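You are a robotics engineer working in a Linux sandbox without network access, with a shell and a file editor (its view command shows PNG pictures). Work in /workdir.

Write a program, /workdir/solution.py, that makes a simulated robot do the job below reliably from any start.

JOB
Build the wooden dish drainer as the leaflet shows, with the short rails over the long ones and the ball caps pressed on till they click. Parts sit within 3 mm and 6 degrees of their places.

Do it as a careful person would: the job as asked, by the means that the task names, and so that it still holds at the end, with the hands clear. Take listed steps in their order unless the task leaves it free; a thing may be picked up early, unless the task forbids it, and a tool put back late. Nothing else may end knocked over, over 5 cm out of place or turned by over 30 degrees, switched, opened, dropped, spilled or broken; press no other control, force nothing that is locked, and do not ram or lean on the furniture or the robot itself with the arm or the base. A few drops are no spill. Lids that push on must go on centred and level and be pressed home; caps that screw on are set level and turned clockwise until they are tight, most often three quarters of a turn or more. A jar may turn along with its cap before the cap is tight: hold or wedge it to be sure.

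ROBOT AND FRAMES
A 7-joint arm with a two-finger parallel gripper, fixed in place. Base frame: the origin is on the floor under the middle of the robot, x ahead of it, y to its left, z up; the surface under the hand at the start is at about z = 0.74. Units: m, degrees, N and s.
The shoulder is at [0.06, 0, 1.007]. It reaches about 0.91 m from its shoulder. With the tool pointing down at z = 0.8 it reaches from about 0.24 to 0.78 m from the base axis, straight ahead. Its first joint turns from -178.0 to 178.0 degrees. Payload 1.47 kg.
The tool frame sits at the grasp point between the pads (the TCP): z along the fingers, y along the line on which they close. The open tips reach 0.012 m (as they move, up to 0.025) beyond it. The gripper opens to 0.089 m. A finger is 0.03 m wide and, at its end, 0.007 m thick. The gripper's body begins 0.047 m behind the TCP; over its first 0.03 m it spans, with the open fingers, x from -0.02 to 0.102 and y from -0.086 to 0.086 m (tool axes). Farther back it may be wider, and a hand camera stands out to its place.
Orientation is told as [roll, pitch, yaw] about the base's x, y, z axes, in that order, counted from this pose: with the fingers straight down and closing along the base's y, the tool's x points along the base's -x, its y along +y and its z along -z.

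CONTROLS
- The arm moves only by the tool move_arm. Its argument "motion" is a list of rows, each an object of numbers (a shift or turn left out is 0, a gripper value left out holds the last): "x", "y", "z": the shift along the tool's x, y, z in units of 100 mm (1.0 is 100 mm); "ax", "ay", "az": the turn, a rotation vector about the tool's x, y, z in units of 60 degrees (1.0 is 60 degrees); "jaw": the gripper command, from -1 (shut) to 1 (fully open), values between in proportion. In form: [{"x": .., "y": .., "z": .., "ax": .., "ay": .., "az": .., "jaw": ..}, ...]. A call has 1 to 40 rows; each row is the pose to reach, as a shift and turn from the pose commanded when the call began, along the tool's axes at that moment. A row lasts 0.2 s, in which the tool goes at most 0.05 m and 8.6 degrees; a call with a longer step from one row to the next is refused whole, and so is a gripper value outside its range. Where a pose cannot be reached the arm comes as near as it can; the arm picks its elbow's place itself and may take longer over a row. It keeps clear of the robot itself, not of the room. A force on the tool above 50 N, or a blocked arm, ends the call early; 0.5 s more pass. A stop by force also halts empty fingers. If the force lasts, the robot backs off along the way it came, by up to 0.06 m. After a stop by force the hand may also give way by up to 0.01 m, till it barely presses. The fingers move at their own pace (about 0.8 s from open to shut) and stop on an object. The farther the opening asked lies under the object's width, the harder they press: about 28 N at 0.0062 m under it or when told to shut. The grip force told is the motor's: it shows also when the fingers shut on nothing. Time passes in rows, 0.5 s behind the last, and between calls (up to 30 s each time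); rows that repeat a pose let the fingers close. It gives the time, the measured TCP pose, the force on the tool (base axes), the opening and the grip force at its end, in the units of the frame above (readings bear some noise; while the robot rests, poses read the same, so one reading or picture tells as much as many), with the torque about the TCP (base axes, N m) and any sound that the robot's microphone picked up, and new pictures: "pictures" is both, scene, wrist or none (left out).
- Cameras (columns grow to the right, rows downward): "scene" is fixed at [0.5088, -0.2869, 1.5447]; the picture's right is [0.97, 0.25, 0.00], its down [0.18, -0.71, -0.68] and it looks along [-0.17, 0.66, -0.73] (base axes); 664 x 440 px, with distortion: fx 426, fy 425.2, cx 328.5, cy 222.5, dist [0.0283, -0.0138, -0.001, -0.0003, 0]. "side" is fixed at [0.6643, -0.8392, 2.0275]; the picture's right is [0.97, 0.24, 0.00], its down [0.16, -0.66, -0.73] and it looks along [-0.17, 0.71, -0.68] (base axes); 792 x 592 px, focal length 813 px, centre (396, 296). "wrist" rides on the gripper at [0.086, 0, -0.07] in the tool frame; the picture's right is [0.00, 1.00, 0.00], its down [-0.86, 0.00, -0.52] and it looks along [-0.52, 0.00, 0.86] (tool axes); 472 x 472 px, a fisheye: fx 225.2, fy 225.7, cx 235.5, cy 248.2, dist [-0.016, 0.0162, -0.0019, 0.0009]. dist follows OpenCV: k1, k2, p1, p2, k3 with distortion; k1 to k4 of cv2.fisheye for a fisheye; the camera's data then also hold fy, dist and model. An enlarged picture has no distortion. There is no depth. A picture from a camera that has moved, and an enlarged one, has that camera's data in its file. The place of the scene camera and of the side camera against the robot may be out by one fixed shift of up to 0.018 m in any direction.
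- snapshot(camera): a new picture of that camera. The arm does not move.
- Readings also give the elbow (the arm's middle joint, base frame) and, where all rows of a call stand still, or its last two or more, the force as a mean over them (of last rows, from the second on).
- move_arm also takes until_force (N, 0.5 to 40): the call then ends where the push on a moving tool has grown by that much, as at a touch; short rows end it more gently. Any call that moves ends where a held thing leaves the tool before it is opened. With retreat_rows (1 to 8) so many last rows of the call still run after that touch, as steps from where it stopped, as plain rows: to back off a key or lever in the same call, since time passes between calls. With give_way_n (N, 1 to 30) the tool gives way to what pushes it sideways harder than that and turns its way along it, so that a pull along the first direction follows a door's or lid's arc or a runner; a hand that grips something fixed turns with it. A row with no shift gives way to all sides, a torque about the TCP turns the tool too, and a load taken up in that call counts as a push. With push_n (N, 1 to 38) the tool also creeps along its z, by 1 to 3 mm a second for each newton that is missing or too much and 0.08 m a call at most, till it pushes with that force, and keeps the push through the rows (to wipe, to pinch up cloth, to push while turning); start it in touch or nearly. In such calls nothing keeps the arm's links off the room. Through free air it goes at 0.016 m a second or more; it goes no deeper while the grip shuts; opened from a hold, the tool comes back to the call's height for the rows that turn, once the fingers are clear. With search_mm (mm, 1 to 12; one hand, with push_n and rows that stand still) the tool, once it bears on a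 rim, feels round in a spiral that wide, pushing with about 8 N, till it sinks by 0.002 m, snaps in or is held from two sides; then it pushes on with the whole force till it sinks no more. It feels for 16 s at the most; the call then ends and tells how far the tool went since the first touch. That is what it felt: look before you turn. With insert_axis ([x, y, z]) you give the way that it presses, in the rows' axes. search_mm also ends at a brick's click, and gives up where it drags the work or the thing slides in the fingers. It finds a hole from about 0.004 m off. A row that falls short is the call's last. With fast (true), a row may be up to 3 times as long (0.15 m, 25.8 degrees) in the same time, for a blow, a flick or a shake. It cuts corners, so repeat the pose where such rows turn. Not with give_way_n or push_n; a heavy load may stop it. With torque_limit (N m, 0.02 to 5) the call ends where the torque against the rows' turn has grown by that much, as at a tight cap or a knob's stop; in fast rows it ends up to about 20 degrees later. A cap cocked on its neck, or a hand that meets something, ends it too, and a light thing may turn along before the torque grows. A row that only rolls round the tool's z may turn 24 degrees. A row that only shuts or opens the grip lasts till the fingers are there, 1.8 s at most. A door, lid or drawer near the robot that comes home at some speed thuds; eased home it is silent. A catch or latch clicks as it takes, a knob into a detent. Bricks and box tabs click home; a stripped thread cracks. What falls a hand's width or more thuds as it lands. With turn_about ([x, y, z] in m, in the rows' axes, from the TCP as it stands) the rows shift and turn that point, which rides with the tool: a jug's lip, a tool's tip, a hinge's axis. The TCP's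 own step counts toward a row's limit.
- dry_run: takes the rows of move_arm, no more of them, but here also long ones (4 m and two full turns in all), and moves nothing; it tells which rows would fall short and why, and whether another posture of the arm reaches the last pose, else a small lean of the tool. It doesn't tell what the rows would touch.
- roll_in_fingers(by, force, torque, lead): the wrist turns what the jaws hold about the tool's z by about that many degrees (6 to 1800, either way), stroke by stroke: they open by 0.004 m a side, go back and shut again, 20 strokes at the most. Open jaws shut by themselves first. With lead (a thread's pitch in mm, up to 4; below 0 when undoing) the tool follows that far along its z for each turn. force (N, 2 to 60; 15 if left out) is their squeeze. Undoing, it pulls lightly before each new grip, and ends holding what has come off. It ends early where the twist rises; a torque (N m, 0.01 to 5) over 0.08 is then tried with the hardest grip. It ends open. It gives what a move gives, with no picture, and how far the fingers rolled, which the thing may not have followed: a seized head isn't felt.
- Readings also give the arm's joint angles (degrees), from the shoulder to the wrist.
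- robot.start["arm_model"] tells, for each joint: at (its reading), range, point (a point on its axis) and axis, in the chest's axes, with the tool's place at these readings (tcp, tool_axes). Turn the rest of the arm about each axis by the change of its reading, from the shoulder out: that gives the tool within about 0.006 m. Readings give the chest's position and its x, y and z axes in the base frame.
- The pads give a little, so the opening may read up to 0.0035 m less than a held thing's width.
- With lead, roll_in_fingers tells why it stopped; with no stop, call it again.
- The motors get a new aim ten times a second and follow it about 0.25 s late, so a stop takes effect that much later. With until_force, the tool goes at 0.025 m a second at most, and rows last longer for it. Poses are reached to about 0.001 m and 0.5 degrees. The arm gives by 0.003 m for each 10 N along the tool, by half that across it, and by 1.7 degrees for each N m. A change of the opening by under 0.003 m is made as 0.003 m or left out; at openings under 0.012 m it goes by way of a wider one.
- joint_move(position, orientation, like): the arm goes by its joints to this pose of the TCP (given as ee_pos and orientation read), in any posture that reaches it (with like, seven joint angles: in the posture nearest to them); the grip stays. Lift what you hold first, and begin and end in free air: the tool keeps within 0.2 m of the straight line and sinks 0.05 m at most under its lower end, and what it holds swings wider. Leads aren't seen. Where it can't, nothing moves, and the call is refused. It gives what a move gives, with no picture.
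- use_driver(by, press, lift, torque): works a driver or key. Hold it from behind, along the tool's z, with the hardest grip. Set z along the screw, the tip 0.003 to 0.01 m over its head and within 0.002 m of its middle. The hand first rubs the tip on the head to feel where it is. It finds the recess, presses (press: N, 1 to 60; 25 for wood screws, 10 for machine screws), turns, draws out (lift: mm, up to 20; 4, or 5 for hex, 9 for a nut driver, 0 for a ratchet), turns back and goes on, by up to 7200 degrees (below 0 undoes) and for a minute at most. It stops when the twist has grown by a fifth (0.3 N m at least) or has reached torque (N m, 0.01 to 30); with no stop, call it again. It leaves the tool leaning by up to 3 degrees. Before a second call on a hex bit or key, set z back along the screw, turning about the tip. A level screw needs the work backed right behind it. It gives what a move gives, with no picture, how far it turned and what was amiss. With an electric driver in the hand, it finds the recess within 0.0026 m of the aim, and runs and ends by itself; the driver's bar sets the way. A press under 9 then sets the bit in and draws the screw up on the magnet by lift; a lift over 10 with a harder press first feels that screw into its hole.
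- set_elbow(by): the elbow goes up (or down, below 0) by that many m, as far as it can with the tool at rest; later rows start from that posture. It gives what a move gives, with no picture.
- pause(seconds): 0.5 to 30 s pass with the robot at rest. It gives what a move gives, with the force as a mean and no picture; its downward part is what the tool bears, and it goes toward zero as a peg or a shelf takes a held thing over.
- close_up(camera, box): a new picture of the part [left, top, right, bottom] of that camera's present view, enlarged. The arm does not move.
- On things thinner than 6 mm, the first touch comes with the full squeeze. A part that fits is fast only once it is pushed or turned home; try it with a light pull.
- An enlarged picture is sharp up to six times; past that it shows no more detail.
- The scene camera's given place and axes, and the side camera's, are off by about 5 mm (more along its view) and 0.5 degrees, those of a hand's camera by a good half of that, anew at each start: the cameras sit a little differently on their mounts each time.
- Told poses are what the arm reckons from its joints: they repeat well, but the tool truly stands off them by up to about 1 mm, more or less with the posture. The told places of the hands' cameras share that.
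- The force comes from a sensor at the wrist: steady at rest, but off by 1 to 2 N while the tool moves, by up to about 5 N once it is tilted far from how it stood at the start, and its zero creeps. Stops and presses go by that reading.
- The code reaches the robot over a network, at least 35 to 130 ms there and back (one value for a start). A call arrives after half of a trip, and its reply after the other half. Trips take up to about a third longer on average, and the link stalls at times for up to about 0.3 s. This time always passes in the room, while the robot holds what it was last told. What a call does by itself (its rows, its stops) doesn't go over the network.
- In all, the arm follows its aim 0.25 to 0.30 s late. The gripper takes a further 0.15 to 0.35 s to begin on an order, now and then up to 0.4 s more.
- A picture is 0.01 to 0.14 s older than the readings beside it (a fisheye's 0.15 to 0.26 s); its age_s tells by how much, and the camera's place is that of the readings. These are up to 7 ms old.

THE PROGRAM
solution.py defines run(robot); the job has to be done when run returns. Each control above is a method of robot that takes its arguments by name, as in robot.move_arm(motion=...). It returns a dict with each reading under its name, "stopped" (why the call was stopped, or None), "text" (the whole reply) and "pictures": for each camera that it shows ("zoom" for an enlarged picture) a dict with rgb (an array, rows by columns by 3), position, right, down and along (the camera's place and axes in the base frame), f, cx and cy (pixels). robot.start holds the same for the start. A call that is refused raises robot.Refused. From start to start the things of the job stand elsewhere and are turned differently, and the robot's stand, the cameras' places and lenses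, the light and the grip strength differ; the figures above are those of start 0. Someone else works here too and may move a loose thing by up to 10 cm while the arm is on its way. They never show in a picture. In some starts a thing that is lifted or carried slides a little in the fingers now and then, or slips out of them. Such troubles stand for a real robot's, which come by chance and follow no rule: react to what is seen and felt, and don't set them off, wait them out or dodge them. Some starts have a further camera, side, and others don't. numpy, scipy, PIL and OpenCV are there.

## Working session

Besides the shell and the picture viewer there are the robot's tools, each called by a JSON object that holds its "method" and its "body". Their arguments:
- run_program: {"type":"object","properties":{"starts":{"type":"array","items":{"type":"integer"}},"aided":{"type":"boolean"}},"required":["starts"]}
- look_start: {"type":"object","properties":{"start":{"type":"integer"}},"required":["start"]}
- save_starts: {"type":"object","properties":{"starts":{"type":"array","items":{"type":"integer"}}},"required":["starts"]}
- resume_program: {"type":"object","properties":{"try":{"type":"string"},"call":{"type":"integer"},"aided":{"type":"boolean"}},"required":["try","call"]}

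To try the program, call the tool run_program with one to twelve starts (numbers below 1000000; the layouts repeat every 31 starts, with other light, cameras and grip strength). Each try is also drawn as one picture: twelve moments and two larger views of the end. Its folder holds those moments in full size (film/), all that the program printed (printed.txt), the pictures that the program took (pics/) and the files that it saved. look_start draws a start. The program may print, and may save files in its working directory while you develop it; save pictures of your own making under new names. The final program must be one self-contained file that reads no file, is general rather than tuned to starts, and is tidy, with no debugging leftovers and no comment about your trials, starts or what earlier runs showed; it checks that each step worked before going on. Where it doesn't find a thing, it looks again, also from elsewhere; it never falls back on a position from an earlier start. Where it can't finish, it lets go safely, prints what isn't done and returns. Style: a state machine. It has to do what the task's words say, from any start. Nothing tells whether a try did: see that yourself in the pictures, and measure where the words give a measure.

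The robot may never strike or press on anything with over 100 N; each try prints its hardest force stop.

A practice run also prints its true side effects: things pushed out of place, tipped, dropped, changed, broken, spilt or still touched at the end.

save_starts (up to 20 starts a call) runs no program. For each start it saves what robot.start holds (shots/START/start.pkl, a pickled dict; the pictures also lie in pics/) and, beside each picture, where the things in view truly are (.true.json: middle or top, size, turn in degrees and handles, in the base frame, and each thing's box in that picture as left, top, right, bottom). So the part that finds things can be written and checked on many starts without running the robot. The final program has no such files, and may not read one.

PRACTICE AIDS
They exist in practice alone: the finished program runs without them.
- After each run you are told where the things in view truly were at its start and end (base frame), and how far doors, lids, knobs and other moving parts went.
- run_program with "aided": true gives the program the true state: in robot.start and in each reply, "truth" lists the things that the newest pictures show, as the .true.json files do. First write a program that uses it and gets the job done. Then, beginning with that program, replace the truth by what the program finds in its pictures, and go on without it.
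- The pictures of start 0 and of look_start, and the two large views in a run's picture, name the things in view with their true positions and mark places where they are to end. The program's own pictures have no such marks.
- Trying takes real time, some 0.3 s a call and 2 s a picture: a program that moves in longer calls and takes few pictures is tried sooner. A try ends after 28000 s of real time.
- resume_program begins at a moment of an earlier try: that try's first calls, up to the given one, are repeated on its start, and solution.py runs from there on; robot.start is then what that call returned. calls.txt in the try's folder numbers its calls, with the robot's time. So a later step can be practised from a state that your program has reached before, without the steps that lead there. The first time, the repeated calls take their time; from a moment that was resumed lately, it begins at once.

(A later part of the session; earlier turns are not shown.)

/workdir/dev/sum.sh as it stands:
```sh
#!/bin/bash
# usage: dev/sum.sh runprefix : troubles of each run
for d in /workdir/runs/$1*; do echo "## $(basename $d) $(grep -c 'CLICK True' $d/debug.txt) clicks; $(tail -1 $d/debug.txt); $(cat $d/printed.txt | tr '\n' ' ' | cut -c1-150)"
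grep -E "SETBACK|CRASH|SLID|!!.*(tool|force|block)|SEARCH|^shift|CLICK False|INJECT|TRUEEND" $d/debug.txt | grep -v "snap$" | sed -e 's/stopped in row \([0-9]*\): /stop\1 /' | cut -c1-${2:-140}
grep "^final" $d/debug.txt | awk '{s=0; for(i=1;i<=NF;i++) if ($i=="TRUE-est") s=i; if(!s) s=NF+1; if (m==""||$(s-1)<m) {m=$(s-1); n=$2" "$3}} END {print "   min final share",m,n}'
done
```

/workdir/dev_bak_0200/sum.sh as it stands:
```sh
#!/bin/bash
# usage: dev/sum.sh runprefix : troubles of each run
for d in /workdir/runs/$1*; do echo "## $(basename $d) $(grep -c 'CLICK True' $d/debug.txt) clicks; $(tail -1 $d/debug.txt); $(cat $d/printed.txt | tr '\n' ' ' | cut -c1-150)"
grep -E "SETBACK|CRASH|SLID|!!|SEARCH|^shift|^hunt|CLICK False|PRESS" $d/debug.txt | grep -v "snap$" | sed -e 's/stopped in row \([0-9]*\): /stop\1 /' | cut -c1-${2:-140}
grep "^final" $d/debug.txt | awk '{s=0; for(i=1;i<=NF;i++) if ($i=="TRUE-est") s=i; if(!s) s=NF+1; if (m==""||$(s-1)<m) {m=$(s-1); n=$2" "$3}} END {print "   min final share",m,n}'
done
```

```bash
cd /workdir; dev/sum.sh 033 170 | awk '!s[$0]++' | head -90
```

```text
## 033_start126 0 clicks; cpu 205.5915 calls 595; Not done: 4 x ball cap, 1 x cutlery pot still to be fitted (a ball cap cannot be found). 
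   !! call 242 move_arm stop7 the held thing left the tool; the commanded pose is now the measured one None
SETBACK Setback('stop7 the held thing left the tool; the commanded pose is now the measured one') 
shift 21.749 [ 35.87   0.67   0.79  -8.38 -12.51 146.19] 0.042
   !! call 337 move_arm stop4 the held thing left the tool; the commanded pose is now the measured one None
SETBACK Setback('stop4 the held thing left the tool; the commanded pose is now the measured one') 
   !! call 395 move_arm stop7 the held thing left the tool; the commanded pose is now the measured one thud, thud, thud, thud
SETBACK Setback('a ball cap cannot be found') 
TRUEEND 15 [(209.5, 'cutlery pot', [205.8, -37.2, 12.5], 0), (0.9, 'corner post', [0.5, 0.5, -0.5], 0), (0.7, 'plate peg', [-0.0, -0.7, 0.0], 0)] [(209.5, 'cutlery pot', 
   min final share  
## 033_start128 4 clicks; cpu 122.4184 calls 491; The dish drainer is built. 
SLID cutlery pot [0.4415 0.0193 0.8484] [ 0.3  -0.09  1.23 -0.14  0.01 -0.  ] 258 0.5129
TRUEEND 15 [(1.0, 'short rail', [-1.0, -0.3, -0.0], 0), (1.0, 'cutlery pot', [0.7, -0.7, 0.0], 0), (0.7, 'long rail', [-0.7, -0.2, -0.0], 0)] [(1.0, 'cutlery pot', [0.7, 
   min final share 0.3516 cutlery pot
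## 033_start129 0 clicks; cpu 239.7858 calls 693; Not done: 2 x short rail, 4 x ball cap, 1 x cutlery pot still to be fitted (a short rail cannot be brought into a good hold). 
   !! call 99 move_arm stop12 the held thing left the tool; the commanded pose is now the measured one None
SETBACK Setback('stop12 the held thing left the tool; the commanded pose is now the measured one') 
shift 11.5592 [ 34.71   0.6    0.79   9.37   3.27 -70.75] 0.03
SLID post [0.4349 0.2887 0.7824] [ 4.16 -0.49 -2.21 -0.17  0.37 -0.07] 166 0.6831
   !! call 316 move_arm stop5 the held thing left the tool; the commanded pose is now the measured one None
SETBACK Setback('stop5 the held thing left the tool; the commanded pose is now the measured one') 
shift 12.5647 [ 73.69   0.5    0.77   0.03   0.06 -27.74] 0.042
shift 10.2116 [ 25.5    0.51   0.79   6.52  13.67 -25.5 ] 0.042
shift 6.8236 [21.47  0.67  0.8  -0.03 -0.99 -1.71] 0.042
shift 7.8899 [21.53  0.69  0.8  -0.02 -0.98 -1.17] 0.042
shift 10.214 [ 25.55   0.51   0.79   6.45  13.49 -25.55] 0.042
shift 7.9575 [21.47  0.69  0.8  -0.03 -1.11 -1.54] 0.042
shift 10.2115 [ 25.53   0.51   0.79   6.48  13.68 -25.36] 0.042
shift 8.0622 [21.48  0.69  0.8  -0.03 -1.09 -1.64] 0.042
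shift 10.2087 [ 25.47   0.51   0.79   6.42  13.67 -25.17] 0.042
shift 6.8237 [21.46  0.67  0.8  -0.03 -0.93 -1.57] 0.042
shift 7.9459 [21.54  0.69  0.8  -0.02 -1.03 -1.13] 0.042
shift 10.2075 [ 25.42   0.51   0.79   6.41  13.74 -25.01] 0.042
shift 6.8222 [21.45  0.67  0.8  -0.03 -0.96 -1.56] 0.042
shift 7.9181 [21.49  0.69  0.8  -0.02 -0.97 -1.34] 0.042
TRUEEND 15 [(251.0, 'cutlery pot', [249.4, -26.0, 12.5], 0), (241.8, 'short rail', [-234.0, -19.3, -58.0], 0), (178.8, 'short rail', [170.1, -14.4, -53.0], 0)] [(251.0, '
## 033_start131 4 clicks; cpu 123.9778 calls 472; The dish drainer is built. 
SLID post [0.4833 0.2465 0.7851] [0.18 0.8  0.11 0.12 0.37 0.07] 152 0.6333
SLID cutlery pot [0.5203 0.3592 0.8469] [-0.4   0.37 -2.3   0.2   0.25 -0.  ] 253 0.5142
TRUEEND 15 [(1.1, 'cutlery pot', [1.0, 0.4, 0.0], 0), (0.9, 'corner post', [-0.2, 0.7, -0.5], 0), (0.8, 'plate peg', [-0.6, -0.5, 0.0], 0)] [(1.1, 'cutlery pot', [1.0, 0.
   min final share 0.326 cutlery pot
## 033_start132 4 clicks; cpu 127.7179 calls 484; The dish drainer is built. 
SLID post [0.3393 0.6719 0.7818] [ 4.25 -0.26 -1.18 -0.03  0.34 -0.  ] 145 0.6938
TRUEEND 15 [(0.7, 'short rail', [-0.1, -0.7, -0.0], 0), (0.7, 'corner post', [-0.3, -0.3, -0.5], 0), (0.6, 'long rail', [-0.5, -0.4, -0.0], 0)] [(0.3, 'cutlery pot', [0.1
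   min final share 0.3919 cutlery pot
## 033_start133 4 clicks; cpu 135.1361 calls 522; The dish drainer is built. 
SLID long rail [0.4027 0.5421 0.8573] [ 1.29  0.8   2.46 -0.12 -1.49  0.05] 181 0.6136
TRUEEND 15 [(1.7, 'cutlery pot', [1.7, 0.3, 0.0], 0), (0.8, 'plate peg', [-0.5, -0.6, 0.0], 0), (0.7, 'corner post', [0.5, 0.0, -0.5], 0)] [(1.7, 'cutlery pot', [1.7, 0.3
   min final share 0.4286 post [-0.14
```

```bash
cd /workdir; d=runs/033_start126; grep -n "^ball" $d/debug.txt | head -5; n=$(grep -n "== study ball" $d/debug.txt | head -1 | cut -d: -f1); sed -n "$n,+75p" $d/debug.txt | cut -c1-170
```

```text
9:ball [ 0.3501 -0.0019  0.753 ] 0.8168
10:ball [0.3171 0.1121 0.753 ] 0.7597
11:ball [ 0.3051 -0.3409  0.753 ] 0.4948
12:ball [ 0.3501 -0.4099  0.753 ] 0.4899
361:ball [ 0.3501 -0.0019  0.753 ] 0.8
== study ball cap 667.1 [-16.8   6.9   4.3 125.   -0.4  47.9  -8.9]
ball [ 0.3501 -0.0019  0.753 ] 0.8
ball [ 0.3501 -0.0019  0.753 ] 0.7509
ball [ 0.3471 -0.0019  0.753 ] 0.7459
board [-0.5042 -0.6388  0.    ] -0.037 105 0.3992
measure 0.8985 [(0.9, 1), (0.83, 8), (0.79, 7), (0.78, 8), (0.77, 12), (0.75, 12), (0.74, 10)] [0.03 0.03 0.06 0.5  0.52 0.  ]
study ball cap [ 0.349  -0.0014  0.7394] [ 0.05  0.   -0.03 -0.07 -0.66  0.  ] 246 0.644
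   pic 35 tilt 0.1 
== choose ball cap 680.9 [   5.9  -24.2  -19.7  165.8   -3.8   41.7 -126.5]
   state at call 387 seated 14
== approach ball cap 680.9 [   5.9  -24.2  -19.7  165.8   -3.8   41.7 -126.5]
hold 5.1845 [ -0.3    0.29   0.77   0.    -0.   150.3 ] 0.044
approach ball cap [ 0.3493 -0.0014  0.7394] [ 0.37 -0.02  0.    0.    0.    0.  ] 88 0.7097
   pic 36 tilt 0.0 
== pick ball cap 691.8 [  12.8  -26.1  -14.2  161.8   -9.1   43.9 -143.5]
down None [-0.0055 -0.1711  0.1052] [ 0.2 -0.4  0.4]
shut 0.0255 [ 0.25 -0.43  0.24] [ 0.06  0.06 -0.01]
== carry ball cap 701.0 [  13.6  -18.7  -15.8  164.4   -9.1   34.  -143.8]
goal [15.22  0.6   0.86  0.11  0.09 -3.3 ]
   !! call 395 move_arm stopped in row 7: the held thing left the tool; the commanded pose is now the measured one thud, thud, thud, thud
SETBACK Setback('stopped in row 7: the held thing left the tool; the commanded pose is now the measured one') 
== recover ball cap 703.2 [  12.2  -16.4   -9.4  150.1   -3.6   46.2 -117.4]
   !! call 396 pause None thud, thud
== choose ball cap 708.8 [  12.2  -16.5   -9.5  150.1   -3.6   46.2 -117.5]
   state at call 398 seated 14
== hunt ball cap 708.8 [  12.2  -16.5   -9.5  150.1   -3.6   46.2 -117.5]
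board [ 0.4687 -0.2699  0.    ] 0.0475 788 0.6443
hunt [0.4051 0.0173 0.772 ] []
SETBACK Setback('a ball cap cannot be found') 
== recover ball cap 718.1 [   5.3  -44.6  -12.7  160.1  -13.4   60.9 -137.7]
== choose ball cap 724.2 [   5.3  -44.6  -12.7  160.1  -13.4   60.9 -137.7]
   state at call 406 seated 14
== hunt ball cap 724.2 [   5.3  -44.6  -12.7  160.1  -13.4   60.9 -137.7]
board [0.3158 0.4616 0.    ] -0.0987 733 0.6228
hunt [0.4051 0.0173 0.772 ] []
SETBACK Setback('a ball cap cannot be found') 
== recover ball cap 738.3 [-16.8 -38.4  31.5 149.9   3.6  68.  102.3]
== choose ball cap 744.4 [-16.8 -38.4  31.5 149.9   3.6  68.  102.3]
   state at call 414 seated 14
== hunt ball cap 744.4 [-16.8 -38.4  31.5 149.9   3.6  68.  102.3]
board [0.3075 0.7291 0.    ] -0.1234 582 0.5728
hunt [ 0.4169 -0.1523  0.772 ] []
SETBACK Setback('a ball cap cannot be found') 
== recover ball cap 754.7 [-12.   52.2  20.5  47.5 -34.2 108.2 143.5]
== choose ball cap 760.7 [-12.   52.2  20.5  47.5 -34.2 108.2 143.5]
   state at call 422 seated 14
== hunt ball cap 760.7 [-12.   52.2  20.5  47.5 -34.2 108.2 143.5]
board [-1.2745 -0.2861  0.    ] 0.065 671 0.5615
hunt [0.5121 0.1494 0.772 ] []
SETBACK Setback('a ball cap cannot be found') 
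== recover ball cap 774.0 [-37.3  31.4  86.3 110.5 -41.6  82.7 -32.8]
== choose ball cap 779.9 [-37.3  31.4  86.3 110.5 -41.6  82.7 -32.8]
   state at call 430 seated 14
== hunt ball cap 779.9 [-37.3  31.4  86.3 110.5 -41.6  82.7 -32.8]
board [-0.7749 -0.5627  0.    ] 0.1623 121 0.8121
hunt [ 0.2367 -0.0063  0.772 ] []
SETBACK Setback('a ball cap cannot be found') 
== recover ball cap 793.3 [-19.5 -70.5  -8.9 167.6  -7.9  85.1  21.7]
== choose ball cap 799.2 [-19.5 -70.5  -8.9 167.5  -7.9  85.1  21.6]
   state at call 438 seated 14
== hunt ball cap 799.2 [-19.5 -70.5  -8.9 167.5  -7.9  85.1  21.6]
board [1.85 0.46 0.  ] -0.1535 587 0.5978
hunt [0.4051 0.0173 0.772 ] []
SETBACK Setback('a ball cap cannot be found') 
== recover ball cap 808.4 [ -3.5 -61.2  31.4 168.8   3.5  63.4  77.4]
== choose ball cap 814.4 [ -3.5 -61.2  31.4 168.8   3.5  63.4  77.4]
   state at call 446 seated 14
== hunt ball cap 814.4 [ -3.5 -61.2  31.4 168.8   3.5  63.4  77.4]
board [0.0441 0.0419 0.    ] 0.0749 479 0.6671
hunt [0.3697 0.1836 0.772 ] []
SETBACK Setback('a ball cap cannot be found') 
== recover ball cap 831.8 [-53.8  81.8 123.  142.  -63.9 104.2 -75.7]
== choose ball cap 837.7 [-53.8  81.8 123.  142.  -63.9 104.2 -75.7]
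   state at call 455 seated 14
== hunt ball cap 837.7 [-53.8  81.8 123.  142.  -63.9 104.2 -75.7]
board [-0.4012 -0.4485  0.    ] -0.0969 296 0.6245
```

```bash
cd /workdir; d=runs/033_start129; n=$(grep -n "call 316" $d/debug.txt | head -1 | cut -d: -f1); sed -n "$((n-3)),+110p" $d/debug.txt | grep -vE "state at|^board|^down|^shut|== (choose|pick|set_down|study)" | cut -c1-170; d=runs/033_start126; n=$(grep -n "call 242" $d/debug.txt | head -1 | cut -d: -f1); sed -n "$((n-3)),+40p" $d/debug.txt | grep -vE "state at|^board|^down|^shut|== (choose|pick|set_down|study)" | cut -c1-170
```

```text
== carry short rail 573.5 [ 58.9  48.   22.5  75.4 -19.   60.1  40.9]
goal [ 63.62   0.62   0.84   0.15  -0.17 -21.48]
   !! call 316 move_arm stopped in row 5: the held thing left the tool; the commanded pose is now the measured one None
SETBACK Setback('stopped in row 5: the held thing left the tool; the commanded pose is now the measured one') 
== recover short rail 575.1 [ 51.7  40.1  23.4  80.9 -16.6  62.2  35.1]
== hunt short rail 580.6 [ 51.8  40.1  23.3  80.7 -16.7  62.4  35.2]
hunt [0.2916 0.5909 0.772 ] [(np.float64(0.91), array([0.299, 0.573, 0.745])), (np.float64(0.91), array([0.298, 0.573, 0.745])), (np.float64(0.67), array([0.299, 0.57 , 0
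measure 0.7009 [(0.7, 1), (0.7, 0), (0.43, 0), (0.43, 0), (0.42, 0), (0.42, 0), (0.42, 1)] [0.05 0.03 0.04 0.21 0.03 0.02]
study short rail [0.2989 0.5731 0.7399] [0.33 0.18 0.25 0.36 0.43 0.04] 553 0.7453
   pic 31 tilt 0.4 TRUE-est [ 1.1 -0.1  0.1] tilt 0 yaw 45.0
== approach short rail 612.2 [ 53.   15.3  14.9 115.7  -8.5  48.4  64.1]
== push short rail 612.2 [ 53.   15.3  14.9 115.7  -8.5  48.4  64.1]
PUSH False [0.2989 0.5731 0.7449] [-38.91 -22.61   0.  ] [ 63.6    0.74   0.77   0.68 -12.78  56.56]
   pushed None [ 0.6298 -0.1565 -0.107 ] [ 0.8  0.5 -0.4]
measure 0.8033 [(0.8, 0), (0.8, 0), (0.56, 0), (0.55, 0), (0.48, 0), (0.48, 0), (0.47, 7)] [0.04 0.03 0.04 0.23 0.02 0.02]
study short rail [0.2641 0.5436 0.7395] [ 0.26 -0.33  0.14 -0.52 -0.1   0.09] 519 0.6995
   pic 32 tilt 0.5 TRUE-est [ 0.9 -0.6  0.5] tilt 0 yaw 46.0
== approach short rail 655.3 [ 46.   17.3  19.5 113.    4.6  49.1  95.4]
shift 12.5647 [ 73.69   0.5    0.77   0.03   0.06 -27.74] 0.042
approach short rail [0.2639 0.5433 0.7395] [-0.14 -0.28  0.    0.    0.    0.04] 216 0.8571
   pic 33 tilt 0.1 TRUE-est [ 1.1 -0.3  0.5] tilt 0 yaw 46.0
rest stopped in row 9: the force on the tool changed by as much as was asked; the commanded pose now lies on the row's line, as far along as the tool got [ 0.44 -0.06 -3.
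measure 0.7199 [(0.72, 0), (0.71, 0), (0.65, 0), (0.61, 1), (0.44, 7), (0.43, 7), (0.43, 0)] [0.04 0.03 0.04 0.21 0.02 0.01]
study short rail [0.6141 0.2208 0.7665] [-0.27  0.4  -1.56 -0.22 -0.06  0.15] 544 0.6834
   pic 34 tilt 0.3 TRUE-est [-0.1 -0.8  0.5] tilt 0 yaw 0.0
== approach short rail 703.8 [  -7.9   16.8   33.7  110.1  -17.9   52.8 -122.7]
shift 10.2116 [ 25.5    0.51   0.79   6.52  13.67 -25.5 ] 0.042
approach short rail [0.6141 0.2212 0.7665] [-0.01  0.43  0.    0.    0.    0.04] 176 0.7333
   pic 35 tilt 0.1 TRUE-est [-0.1 -1.2  0.5] tilt 0 yaw 0.0
rest stopped in row 26: the force on the tool changed by as much as was asked; the commanded pose now lies on the row's line, as far along as the tool got [ 0.7   0.33 -3
measure 0.8423 [(0.84, 0), (0.84, 0), (0.79, 0), (0.79, 0), (0.65, 0), (0.64, 0), (0.61, 0)] [0.04 0.02 0.03 0.2  0.02 0.01]
study short rail [0.6144 0.2205 0.768 ] [-0.97 -0.41 -0.45  0.83 -0.54 -0.14] 643 0.7948
   pic 36 tilt 1.3 TRUE-est [ 0.6 -0.4  0. ] tilt 1 yaw 20.0
== approach short rail 748.6 [ 22.7  -0.5   5.1 144.2 -63.5  21.9  96.5]
shift 6.8236 [21.47  0.67  0.8  -0.03 -0.99 -1.71] 0.042
approach short rail [0.6149 0.2204 0.768 ] [ 0.45  0.03  0.    0.    0.   -0.01] 192 0.7111
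   pic 37 tilt 1.0 TRUE-est [ 0.2 -0.4  0. ] tilt 1 yaw 20.0
rest stopped in row 9: the force on the tool changed by as much as was asked; the commanded pose now lies on the row's line, as far along as the tool got [ 0.8366  0.0389
measure 0.811 [(0.81, 1), (0.81, 1), (0.72, 0), (0.71, 0), (0.61, 0), (0.61, 0), (0.57, 0)] [0.04 0.02 0.04 0.21 0.02 0.01]
study short rail [0.6133 0.2204 0.7676] [ 1.   -0.29 -1.15 -0.69  0.14 -0.  ] 568 0.7181
   pic 38 tilt 1.2 TRUE-est [ 0.8 -0.3  0.4] tilt 1 yaw 20.0
== approach short rail 784.7 [ 42.2  14.1   2.  122.2 -46.7  52.8 119.8]
shift 7.8899 [21.53  0.69  0.8  -0.02 -0.98 -1.17] 0.042
approach short rail [0.6135 0.2204 0.7676] [ 0.27  0.02  0.    0.    0.   -0.04] 141 0.6714
   pic 39 tilt 1.0 TRUE-est [ 0.5 -0.4  0.4] tilt 1 yaw 20.0
rest stopped in row 9: the force on the tool changed by as much as was asked; the commanded pose now lies on the row's line, as far along as the tool got [ 0.14  0.24 -4.
measure 0.7011 [(0.7, 0), (0.7, 0), (0.7, 0), (0.7, 0), (0.51, 0), (0.5, 0), (0.5, 0)] [0.04 0.03 0.04 0.23 0.03 0.02]
study short rail [0.6145 0.2214 0.7669] [-0.06 -0.53 -1.19 -0.4  -0.01  0.06] 514 0.659
   pic 40 tilt 0.4 TRUE-est [ 0.5 -1.4  0.1] tilt 0 yaw 0.0
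== approach short rail 822.3 [ -21.3   13.9   46.   118.7  -26.2   46.3 -114.9]
shift 10.214 [ 25.55   0.51   0.79   6.45  13.49 -25.55] 0.042
approach short rail [0.615  0.2214 0.7669] [ 0.46 -0.01  0.    0.    0.   -0.01] 182 0.7583
   pic 41 tilt 0.1 TRUE-est [ 0.  -1.4  0.1] tilt 0 yaw 0.0
rest stopped in row 26: the force on the tool changed by as much as was asked; the commanded pose now lies on the row's line, as far along as the tool got [ 0.2   0.13 -3
measure 0.7895 [(0.79, 1), (0.79, 1), (0.74, 1), (0.73, 0), (0.56, 0), (0.56, 0), (0.56, 0)] [0.04 0.03 0.04 0.21 0.02 0.01]
study short rail [0.6145 0.2209 0.7675] [ 0.41  0.03 -1.02 -0.45  0.54 -0.13] 495 0.6242
   pic 42 tilt 1.2 TRUE-est [ 0.6 -0.9  0.5] tilt 1 yaw 20.0
== approach short rail 873.0 [ -13.9   20.1   37.3  110.3  -13.2   54.7 -105.9]
shift 7.9575 [21.47  0.69  0.8  -0.03 -1.11 -1.54] 0.042
== carry long rail 411.4 [40.  47.3 10.3 72.9 -8.8 60.6 46.6]
goal [ -1.77   0.36   0.84   0.     0.1  -91.09]
   !! call 242 move_arm stopped in row 7: the held thing left the tool; the commanded pose is now the measured one None
SETBACK Setback('stopped in row 7: the held thing left the tool; the commanded pose is now the measured one') 
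== recover long rail 413.5 [30.1 29.3  4.7 99.1 -2.7 51.6 56.9]
== hunt long rail 419.1 [30.1 29.3  4.6 99.  -2.8 51.7 57. ]
hunt [0.4994 0.343  0.772 ] [(np.float64(0.95), array([0.49 , 0.389, 0.766])), (np.float64(0.95), array([0.49 , 0.389, 0.766])), (np.float64(0.93), array([0.49 , 0.39 , 0
measure 0.7569 [(0.76, 0), (0.76, 0), (0.74, 0), (0.74, 0), (0.61, 1), (0.59, 1), (0.59, 1)] [0.05 0.02 0.03 0.18 0.02 0.01]
study long rail [0.4891 0.3897 0.7619] [-0.04 -0.08  0.71 -0.37 -0.28  0.09] 666 0.7534
   pic 24 tilt 0.4 TRUE-est [-0.1  0.4  0.1] tilt 0 yaw 2.0
== approach long rail 451.2 [  13.9   18.6   32.7  110.6  -18.    52.5 -108.2]
shift 21.749 [ 35.87   0.67   0.79  -8.38 -12.51 146.19] 0.042
approach long rail [0.4892 0.3895 0.7619] [ 0.13 -0.19  0.    0.    0.   -0.04] 113 0.7063
   pic 25 tilt 0.1 TRUE-est [-0.2  0.5  0.1] tilt 0 yaw 2.0
rest stopped in row 40: the force on the tool changed by as much as was asked; the commanded pose now lies on the row's line, as far along as the tool got [ 0.815  -0.456
measure 0.6358 [(0.64, 0), (0.63, 0), (0.45, 0), (0.45, 0), (0.45, 0), (0.45, 0), (0.39, 1)] [0.05 0.03 0.03 0.2  0.02 0.01]
study long rail [0.4561 0.0035 0.764 ] [ 0.02  0.05  0.51  0.74  0.04 -0.05] 572 0.662
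   pic 26 tilt 0.7 TRUE-est [-0.1  0.6 -0. ] tilt 0 yaw 140.0
== approach long rail 509.8 [ 19.8  -9.6  -8.4 139.  -14.8  49.  -94.9]
hold 7.4661 [ -3.38   0.43   0.79  -0.02  -0.03 -36.43] 0.042
approach long rail [0.4561 0.0032 0.764 ] [ 0.08 -0.19  0.    0.    0.    0.09] 227 0.7567
   pic 27 tilt 0.0 TRUE-est [-0.1  0.8 -0. ] tilt 0 yaw 140.0
== carry long rail 537.5 [  5.1  -2.6  -8.4 131.1  -0.7  51.5  37. ]
```

View /workdir/runs/033_start129/film.png

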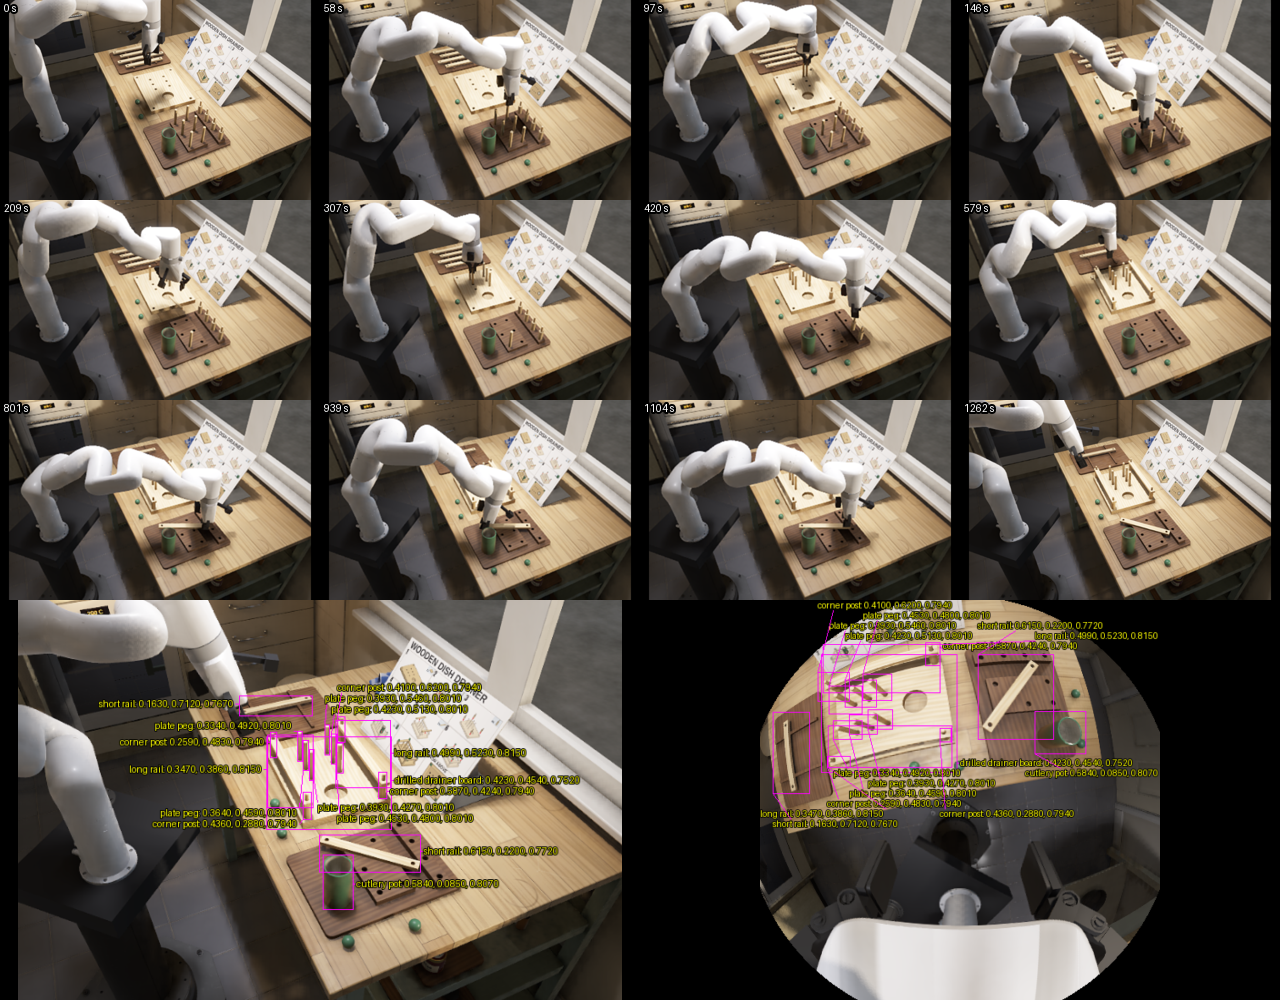

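```bash
cd /workdir; grep -n "BLOCK_HEIGHT\|cups()" dev/s*.py; cat dev/e9.py; grep -h -A3 "^rest" runs/03[23]*/debug.txt runs/02[45]*/debug.txt | grep -A0 "^rest" | sed 's/.*got//' | cut -c1-40 | head -50 | paste - - - -
```

```text
dev/s5_things.py:7:HOLE_DEPTH, BLOCK_HEIGHT, TENON = 0.018, 0.018, 0.016
dev/s5_things.py:316:        self.peg_tray = Base("peg tray", TRAY_TOP, [plate, ((-0.088, -0.036, 0), (0.088, 0.060, BLOCK_HEIGHT)),
dev/s5_things.py:317:                                                    ((-0.105, 0.105, 0), (0.105, 0.139, BLOCK_HEIGHT))],
dev/s5_things.py:319:                             + [(x, 0.012, BLOCK_HEIGHT) for x in (-0.035, 0.035)])
dev/s5_things.py:362:                rows.append(arc_edges(at_height(pose.p, BLOCK_HEIGHT), 0.0072, DARK, 10))
dev/s5_things.py:410:            mouths = np.vstack([self.cups(), self.board.pose([(x, y, 0) for x, y in PEG_HOLES + CORNER_HOLES])])
dev/s5_things.py:418:        return self.peg_tray.pose([(x, y, BLOCK_HEIGHT) for x, y in TRAY_PEGS + TRAY_POSTS])
dev/s6_pilot.py:203:        spots = [(0.0, spot) for spot in self.world.cups()] if kind is CAP else []

# ---- development only: drops injected in mid-carry
import random
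_RATE={'peg':.3,'post':.35,'long rail':.4,'short rail':.4,'ball cap':.5,'cutlery pot':.5}
if os.environ.get('RATE'): _RATE=eval(os.environ['RATE'])
_carry=Job.carry
def _drop_carry(self):
    if not hasattr(self,'_rnd'):
        self._rnd=random.Random(int(self.robot.start['pictures']['wrist']['rgb'].sum())); self._done=[]
    if self.seat in self._done: return _carry(self)
    self._done.append(self.seat)
    if self._rnd.random()>_RATE[self.part.kind.name]: return _carry(self)
    arm=self.arm; run=arm.run
    def bad(poses,**k):
        arm.run=run
        n=self._rnd.randrange(2,max(3,len(poses)-2)); back=arm.aim.inverse(); rows=[]
        if n>34:
            st=run(poses[:n-30]); poses=poses[n-30:]; n=30; back=arm.aim.inverse()
        for i,pose in enumerate(poses[:n+2]):
            step=back@pose; v=np.r_[step.p*10,Rotation.from_matrix(step.R).as_rotvec(degrees=True)/60]
            rows.append(dict(zip(("x","y","z","ax","ay","az"),v.tolist()),jaw=arm.jaw if i<n-2 else float(2*(self.part.kind.width+.007)/FULL_GAP-1)))
        arm.read(self.robot.move_arm(motion=rows)); arm.aim=arm.pose if arm.reply['stopped'] else poses[len(rows)-1]
        arm.wait(.5); arm.grip(0)
        dbg('INJECT',self.part.kind.name,SEATS.index(self.seat),n,len(poses),'call',_CALL[0])
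        return 'injected drop'
    arm.run=bad
    try: return _carry(self)
    finally: arm.run=run
_drop_carry.__name__='carry'; Job.carry=_drop_carry
 [ 0.14  0.26 -5.48] [-0.1  0.2  0.2]	--	rest None [ 0.12 -0.21 -5.39] [0.9 0.2 0	--
 [-0.21 -0.18 -4.6 ] [0.8 0.1 0.7]	--	 [-0.07  0.32 -4.92] [0.1 0.1 0.5]	--
rest None [-11.52   4.27  19.55] [-0.2  	--	 [ 0.14  0.7  -3.68] [-0.1  1.3  1.6]	--
 [-0.12 -0.02 -3.98] [-0.8 -0.2  0.7]	--	rest None [ 0.15 -0.72 -5.69] [ 0.1 -0.1	--
 [ 0.21 -0.21 -5.02] [-0.2  0.1  1. ]	--	rest None [ 0.38  0.2  -5.58] [ 0.2 -0.1	--
 [-0.04 -0.1  -1.43] [-0.1  0.2  0.9]	--	 [ 0.5207  0.4513 -0.5044] [-0.1  0.   0	--
 [-0.23 -0.57 -3.6 ] [-0.2  0.3  0.6]	--	 [ 0.815  -0.4567  0.364 ] [ 0.5 -0.4  0	--
 [ 0.5342  0.3931 -0.1803] [0.2 0.2 1.2]	--	 [ 0.44 -0.06 -3.42] [ 0.3  0.  -0.3]	--
 [ 0.7   0.33 -3.74] [0.7 0.4 0.2]	--	 [ 0.8366  0.0389 -0.8181] [ 0.6  0.2 -0	--
 [ 0.14  0.24 -4.02] [ 0.2  0.6 -0.4]	--	 [ 0.2   0.13 -3.74] [ 0.2  0.4 -0.3]	--
 [ 0.34  0.34 -3.12] [ 0.3  0.4 -0.4]	--	 [ 0.2   0.63 -4.04] [ 0.2  0.2 -0.1]	--
 [-0.06  0.04 -2.52] [ 0.3 -0.1 -0.3]	--	 [ 0.4  -0.07 -3.84] [ 0.9  0.4 -0.2]	--
 [ 0.4366  0.3389 -1.2181] [ 0.3  0.2 -0	--		
```

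```bash
cd /workdir; f=$(grep -l "rest None \[-11.52" runs/*/debug.txt); echo $f; grep -B12 -A14 "rest None \[-11.52" $f | cut -c1-170; grep -h "^down" runs/0[123]*/debug.txt | python3 -c "
import sys,re,numpy as np
for l in sys.stdin:
    v=np.array(re.findall(r'\[([^\]]*)\]',l)[0].split(),float)
    if np.linalg.norm(v)>1.6: print(l[:20],v)"
```

```text
runs/032_start127/debug.txt
study ball cap [0.6558 0.1456 0.7734] [ 0.08 -0.05 -0.06  0.11 -0.34  0.  ] 230 0.5583
   pic 43 tilt 64.4 
== choose ball cap 773.8 [ 146.4  -39.5 -118.6  106.4  -49.4   62.1  112.7]
   state at call 431 seated 17
== approach ball cap 773.8 [ 146.4  -39.5 -118.6  106.4  -49.4   62.1  112.7]
shift 16.1755 [  12.46    0.61    0.8   -19.14    7.55 -111.53] 0.044
approach ball cap [0.6559 0.1458 0.7734] [0.19 0.2  0.   0.   0.   0.62] 103 0.7464
   pic 44 tilt 64.4 
== pick ball cap 785.8 [ 170.3  -51.  -134.4   75.3  -50.6   84.   140.8]
down None [-0.1883 -0.0144  0.0113] [ 0.1  0.3 -0.1]
shut 0.0255 [-0.02  0.32  0.07] [-0.04  0.    0.03]
== set_down ball cap 793.0 [ 169.7  -52.1 -133.8   76.2  -52.1   83.   141.4]
rest None [-11.52   4.27  19.55] [-0.2  0.6  0.3]
== study ball cap 800.6 [ 172.2  -88.8  -84.6   68.8 -140.   135.8  121.3]
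measure -0.0912 [(-0.08, 52), (-0.09, 53), (-0.09, 54), (-0.09, 55), (-0.09, 48), (-0.09, 52), (-0.09, 68)] [0.1  0.09 0.09 1.21 0.9  0.  ]
study ball cap [0.6751 0.0859 0.7879] [-0.17 -0.01  0.19 -0.88 -4.19  0.  ] 58 0.1518
   pic 45 tilt 50.6 
SETBACK Setback('a ball cap is not where it was') 
== recover ball cap 814.0 [ 173.4  -84.7  -88.7   64.7 -115.8  109.7  115.9]
== choose ball cap 823.2 [ 173.4  -84.7  -88.7   64.7 -115.8  109.7  115.9]
   state at call 453 seated 17
== hunt ball cap 823.2 [ 173.4  -84.7  -88.7   64.7 -115.8  109.7  115.9]
ball [0.7323 0.153  0.783 ] 0.8086
hunt [0.6913 0.097  0.772 ] [(np.float64(-0.07), array([0.732, 0.153, 0.783]))]
== study ball cap 835.7 [132.9 -86.3 -69.4 103.5 -93.5 111.1 -81.1]
ball [0.7323 0.153  0.783 ] 0.7553
ball [0.7383 0.15   0.783 ] 0.7761
down stopped in row  [ 0.44  0.65 20.48]
down stopped in row  [ 0.37  1.01 18.71]
down stopped in row  [ 0.88 -1.04 21.02]
```

```bash
cd /workdir; python3 - <<'EOF'
import glob,re,numpy as np
for f in sorted(glob.glob('runs/02[45]*/debug.txt')+glob.glob('runs/03[23]*/debug.txt')):
    J=[]
    for l in open(f):
        if l.startswith('=='):
            m=re.findall(r'\[([^\]]*)\]',l)
            if m: J.append(np.array(m[0].split(),float))
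    J=np.array(J); a=np.abs(J[:,2])
    print(f[5:17],len(J),'J3>45:',(a>45).sum(),'>90:',(a>90).sum(),'max',np.abs(J).max(0).round().astype(int))
EOF
grep "^==" runs/032_start127/debug.txt | awk 'NR>105' | cut -c1-110 | head -60; grep -c set_elbow runs/032_start127/calls.txt
```

```text
024_start93/ 167 J3>45: 2 >90: 0 max [106  73  46 161  52  98 151]
024_start94/ 179 J3>45: 12 >90: 0 max [101  52  90 168  58 101 147]
024_start95/ 167 J3>45: 10 >90: 2 max [ 99  59 105 167  45  87 156]
024_start96/ 221 J3>45: 5 >90: 0 max [ 86  83  70 164  73  90 155]
024_start97/ 167 J3>45: 2 >90: 0 max [ 53  69  50 169  42  82 153]
024_start98/ 184 J3>45: 7 >90: 0 max [ 94  62  56 152  50  97 144]
025_start100 158 J3>45: 8 >90: 0 max [ 73  67  78 146  50  98 146]
025_start101 157 J3>45: 4 >90: 0 max [ 92  67  47 157  48  91 151]
025_start102 161 J3>45: 0 >90: 0 max [ 96  58  43 159  46 102 148]
025_start103 192 J3>45: 10 >90: 0 max [ 97  82  79 162  70 104 140]
025_start104 172 J3>45: 4 >90: 0 max [ 57  56  61 167  54  88 150]
025_start99/ 161 J3>45: 1 >90: 0 max [ 87  55  50 155  46  90 141]
032_start124 169 J3>45: 23 >90: 1 max [142  77  98 155  80  99 151]
032_start125 165 J3>45: 10 >90: 0 max [ 81  63  72 168  49 106 154]
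032_start127 176 J3>45: 50 >90: 18 max [175  99 134 153 143 136 165]
032_start130 167 J3>45: 0 >90: 0 max [ 84  55  42 164  70  86 144]
032_start134 192 J3>45: 7 >90: 0 max [106  69  65 154  54 105 155]
032_start135 176 J3>45: 6 >90: 0 max [ 88  56  67 167  53  72 166]
033_start126 203 J3>45: 58 >90: 46 max [165  98 160 169  82 108 170]
033_start128 159 J3>45: 39 >90: 33 max [175  60 155 169  67  82 155]
033_start129 185 J3>45: 9 >90: 0 max [ 71  63  51 144  64  98 138]
033_start131 158 J3>45: 8 >90: 0 max [ 83  56  70 146  49  90 147]
033_start132 158 J3>45: 10 >90: 0 max [104  68  51 154  40  74 152]
033_start133 159 J3>45: 0 >90: 0 max [ 98  59  43 165  49  91 138]
== carry ball cap 511.9 [  3.    2.2  46.  147.2  -3.   31.2 156.7]
== align ball cap 518.7 [ 27.8  51.9  51.4  68.5 -39.1  76.8  21.8]
== place_cap ball cap 521.7 [ 32.1  55.3  49.5  60.8 -40.   79.2  20.3]
== release ball cap 529.0 [ 31.1  56.4  48.1  64.7 -40.3  73.9  21.1]
== choose ball cap 532.6 [ 32.6  54.4  48.3  60.7 -38.6  79.1  19.8]
== press_cap ball cap 532.6 [ 32.6  54.4  48.3  60.7 -38.6  79.1  19.8]
== choose ball cap 549.7 [ 33.2  54.4  47.3  59.7 -37.4  79.5  18.5]
== study ball cap 551.4 [54.5 46.   5.4 61.2 -3.9 73.   4.5]
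== choose ball cap 573.0 [ 23.7   1.7  -0.2 141.3   4.9  33.7 135.3]
== approach ball cap 573.0 [ 23.7   1.7  -0.2 141.3   4.9  33.7 135.3]
== pick ball cap 590.5 [  14.2    7.     3.5  137.    15.    39.3 -114.2]
== carry ball cap 597.8 [  13.8    8.9    4.1  137.2   15.4   37.3 -114.6]
== align ball cap 602.2 [37.1 40.1 -2.6 74.8  3.3 54.8 -6.3]
== place_cap ball cap 605.1 [37.  44.6 -2.5 67.5  3.2 57.6 -6. ]
== release ball cap 609.3 [38.3 46.3 -4.3 70.1  5.1 53.4 -7.1]
== choose ball cap 613.1 [38.2 44.1 -4.3 67.1  4.7 58.6 -6.7]
== press_cap ball cap 613.1 [38.2 44.1 -4.3 67.1  4.7 58.6 -6.7]
== choose ball cap 630.2 [38.  43.5 -4.  67.9  4.  58.7 -6.4]
== study ball cap 630.2 [38.  43.5 -4.  67.9  4.  58.7 -6.4]
== choose ball cap 651.4 [  24.7    8.4  -10.5  132.    -8.9   34.7 -120.7]
== approach ball cap 651.4 [  24.7    8.4  -10.5  132.    -8.9   34.7 -120.7]
== pick ball cap 664.0 [ 25.8  11.3 -16.3 130.2   5.1  39.2 -24.1]
== carry ball cap 671.0 [ 25.2  12.6 -15.7 130.3   5.6  37.8 -24.5]
== align ball cap 675.5 [ 50.3   1.3   8.4 127.9  -0.2  50.7   3.9]
== place_cap ball cap 678.5 [ 50.3   4.7   8.6 124.1  -0.9  51.1   4.3]
== release ball cap 682.6 [ 50.1   7.9   8.7 126.3  -1.6  45.8   4.9]
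== choose ball cap 686.1 [ 49.8   4.2   9.  123.9  -0.8  51.9   4.3]
== press_cap ball cap 686.1 [ 49.8   4.2   9.  123.9  -0.8  51.9   4.3]
== choose ball cap 701.7 [ 49.3   4.4   9.5 123.6  -0.9  52.    4.4]
== study ball cap 701.7 [ 49.3   4.4   9.5 123.6  -0.9  52.    4.4]
== choose ball cap 717.7 [ 84.8  15.2 -80.8 152.7 -43.2   8.3  91.4]
== approach ball cap 717.7 [ 84.8  15.2 -80.8 152.7 -43.2   8.3  91.4]
== pick ball cap 732.1 [ 95.4 -18.4 -97.7 128.8  -7.8  37.1 135.7]
== set_down ball cap 745.0 [ 94.7 -17.9 -96.9 129.   -7.5  36.9 136.9]
== study ball cap 760.4 [ 175.2  -65.1 -119.1   60.5  -70.5  104.6  -34.8]
== choose ball cap 773.8 [ 146.4  -39.5 -118.6  106.4  -49.4   62.1  112.7]
== approach ball cap 773.8 [ 146.4  -39.5 -118.6  106.4  -49.4   62.1  112.7]
== pick ball cap 785.8 [ 170.3  -51.  -134.4   75.3  -50.6   84.   140.8]
== set_down ball cap 793.0 [ 169.7  -52.1 -133.8   76.2  -52.1   83.   141.4]
== study ball cap 800.6 [ 172.2  -88.8  -84.6   68.8 -140.   135.8  121.3]
== recover ball cap 814.0 [ 173.4  -84.7  -88.7   64.7 -115.8  109.7  115.9]
== choose ball cap 823.2 [ 173.4  -84.7  -88.7   64.7 -115.8  109.7  115.9]
== hunt ball cap 823.2 [ 173.4  -84.7  -88.7   64.7 -115.8  109.7  115.9]
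== study ball cap 835.7 [132.9 -86.3 -69.4 103.5 -93.5 111.1 -81.1]
== choose ball cap 856.0 [ 159.4  -98.8  -64.1   74.3 -106.3  111.3  153.7]
== approach ball cap 856.0 [ 159.4  -98.8  -64.1   74.3 -106.3  111.3  153.7]
== pick ball cap 869.9 [ 161.1  -96.3  -63.2   60.8 -108.6  106.6  164.7]
== set_down ball cap 877.9 [ 161.3  -96.4  -62.8   60.8 -109.1  106.9  165.2]
== study ball cap 889.6 [ 172.6  -84.7 -104.7   69.7 -143.    94.7  105.4]
== choose ball cap 901.0 [ 158.5  -91.4  -77.9   61.3 -102.9   83.    19.3]
== approach ball cap 901.0 [ 158.5  -91.4  -77.9   61.3 -102.9   83.    19.3]
== pick ball cap 909.4 [ 162.4  -91.4  -78.8   56.1 -104.9   80.1   22.8]
== carry ball cap 916.8 [ 161.8  -91.9  -80.3   57.1 -104.8   78.5   23.5]
== align ball cap 920.6 [128.7 -98.1 -71.4 122.9 -86.9  89.9   0.7]
== place_cap ball cap 923.6 [132.1 -97.9 -71.7 120.6 -88.1  89.7   1.7]
== release ball cap 936.5 [129.4 -95.1 -78.4 122.2 -88.5  82.5   1.2]
== choose ball cap 940.3 [130.8 -92.4 -73.6 120.2 -83.8  85.4   1.5]
== press_cap ball cap 940.3 [130.8 -92.4 -73.6 120.2 -83.8  85.4   1.5]
== choose ball cap 957.5 [144.6 -76.4 -79.2 105.2 -74.   96.7  47. ]
== study cutlery pot 958.8 [142.7 -53.1 -93.8 107.  -55.   77.1  39.4]
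5
```

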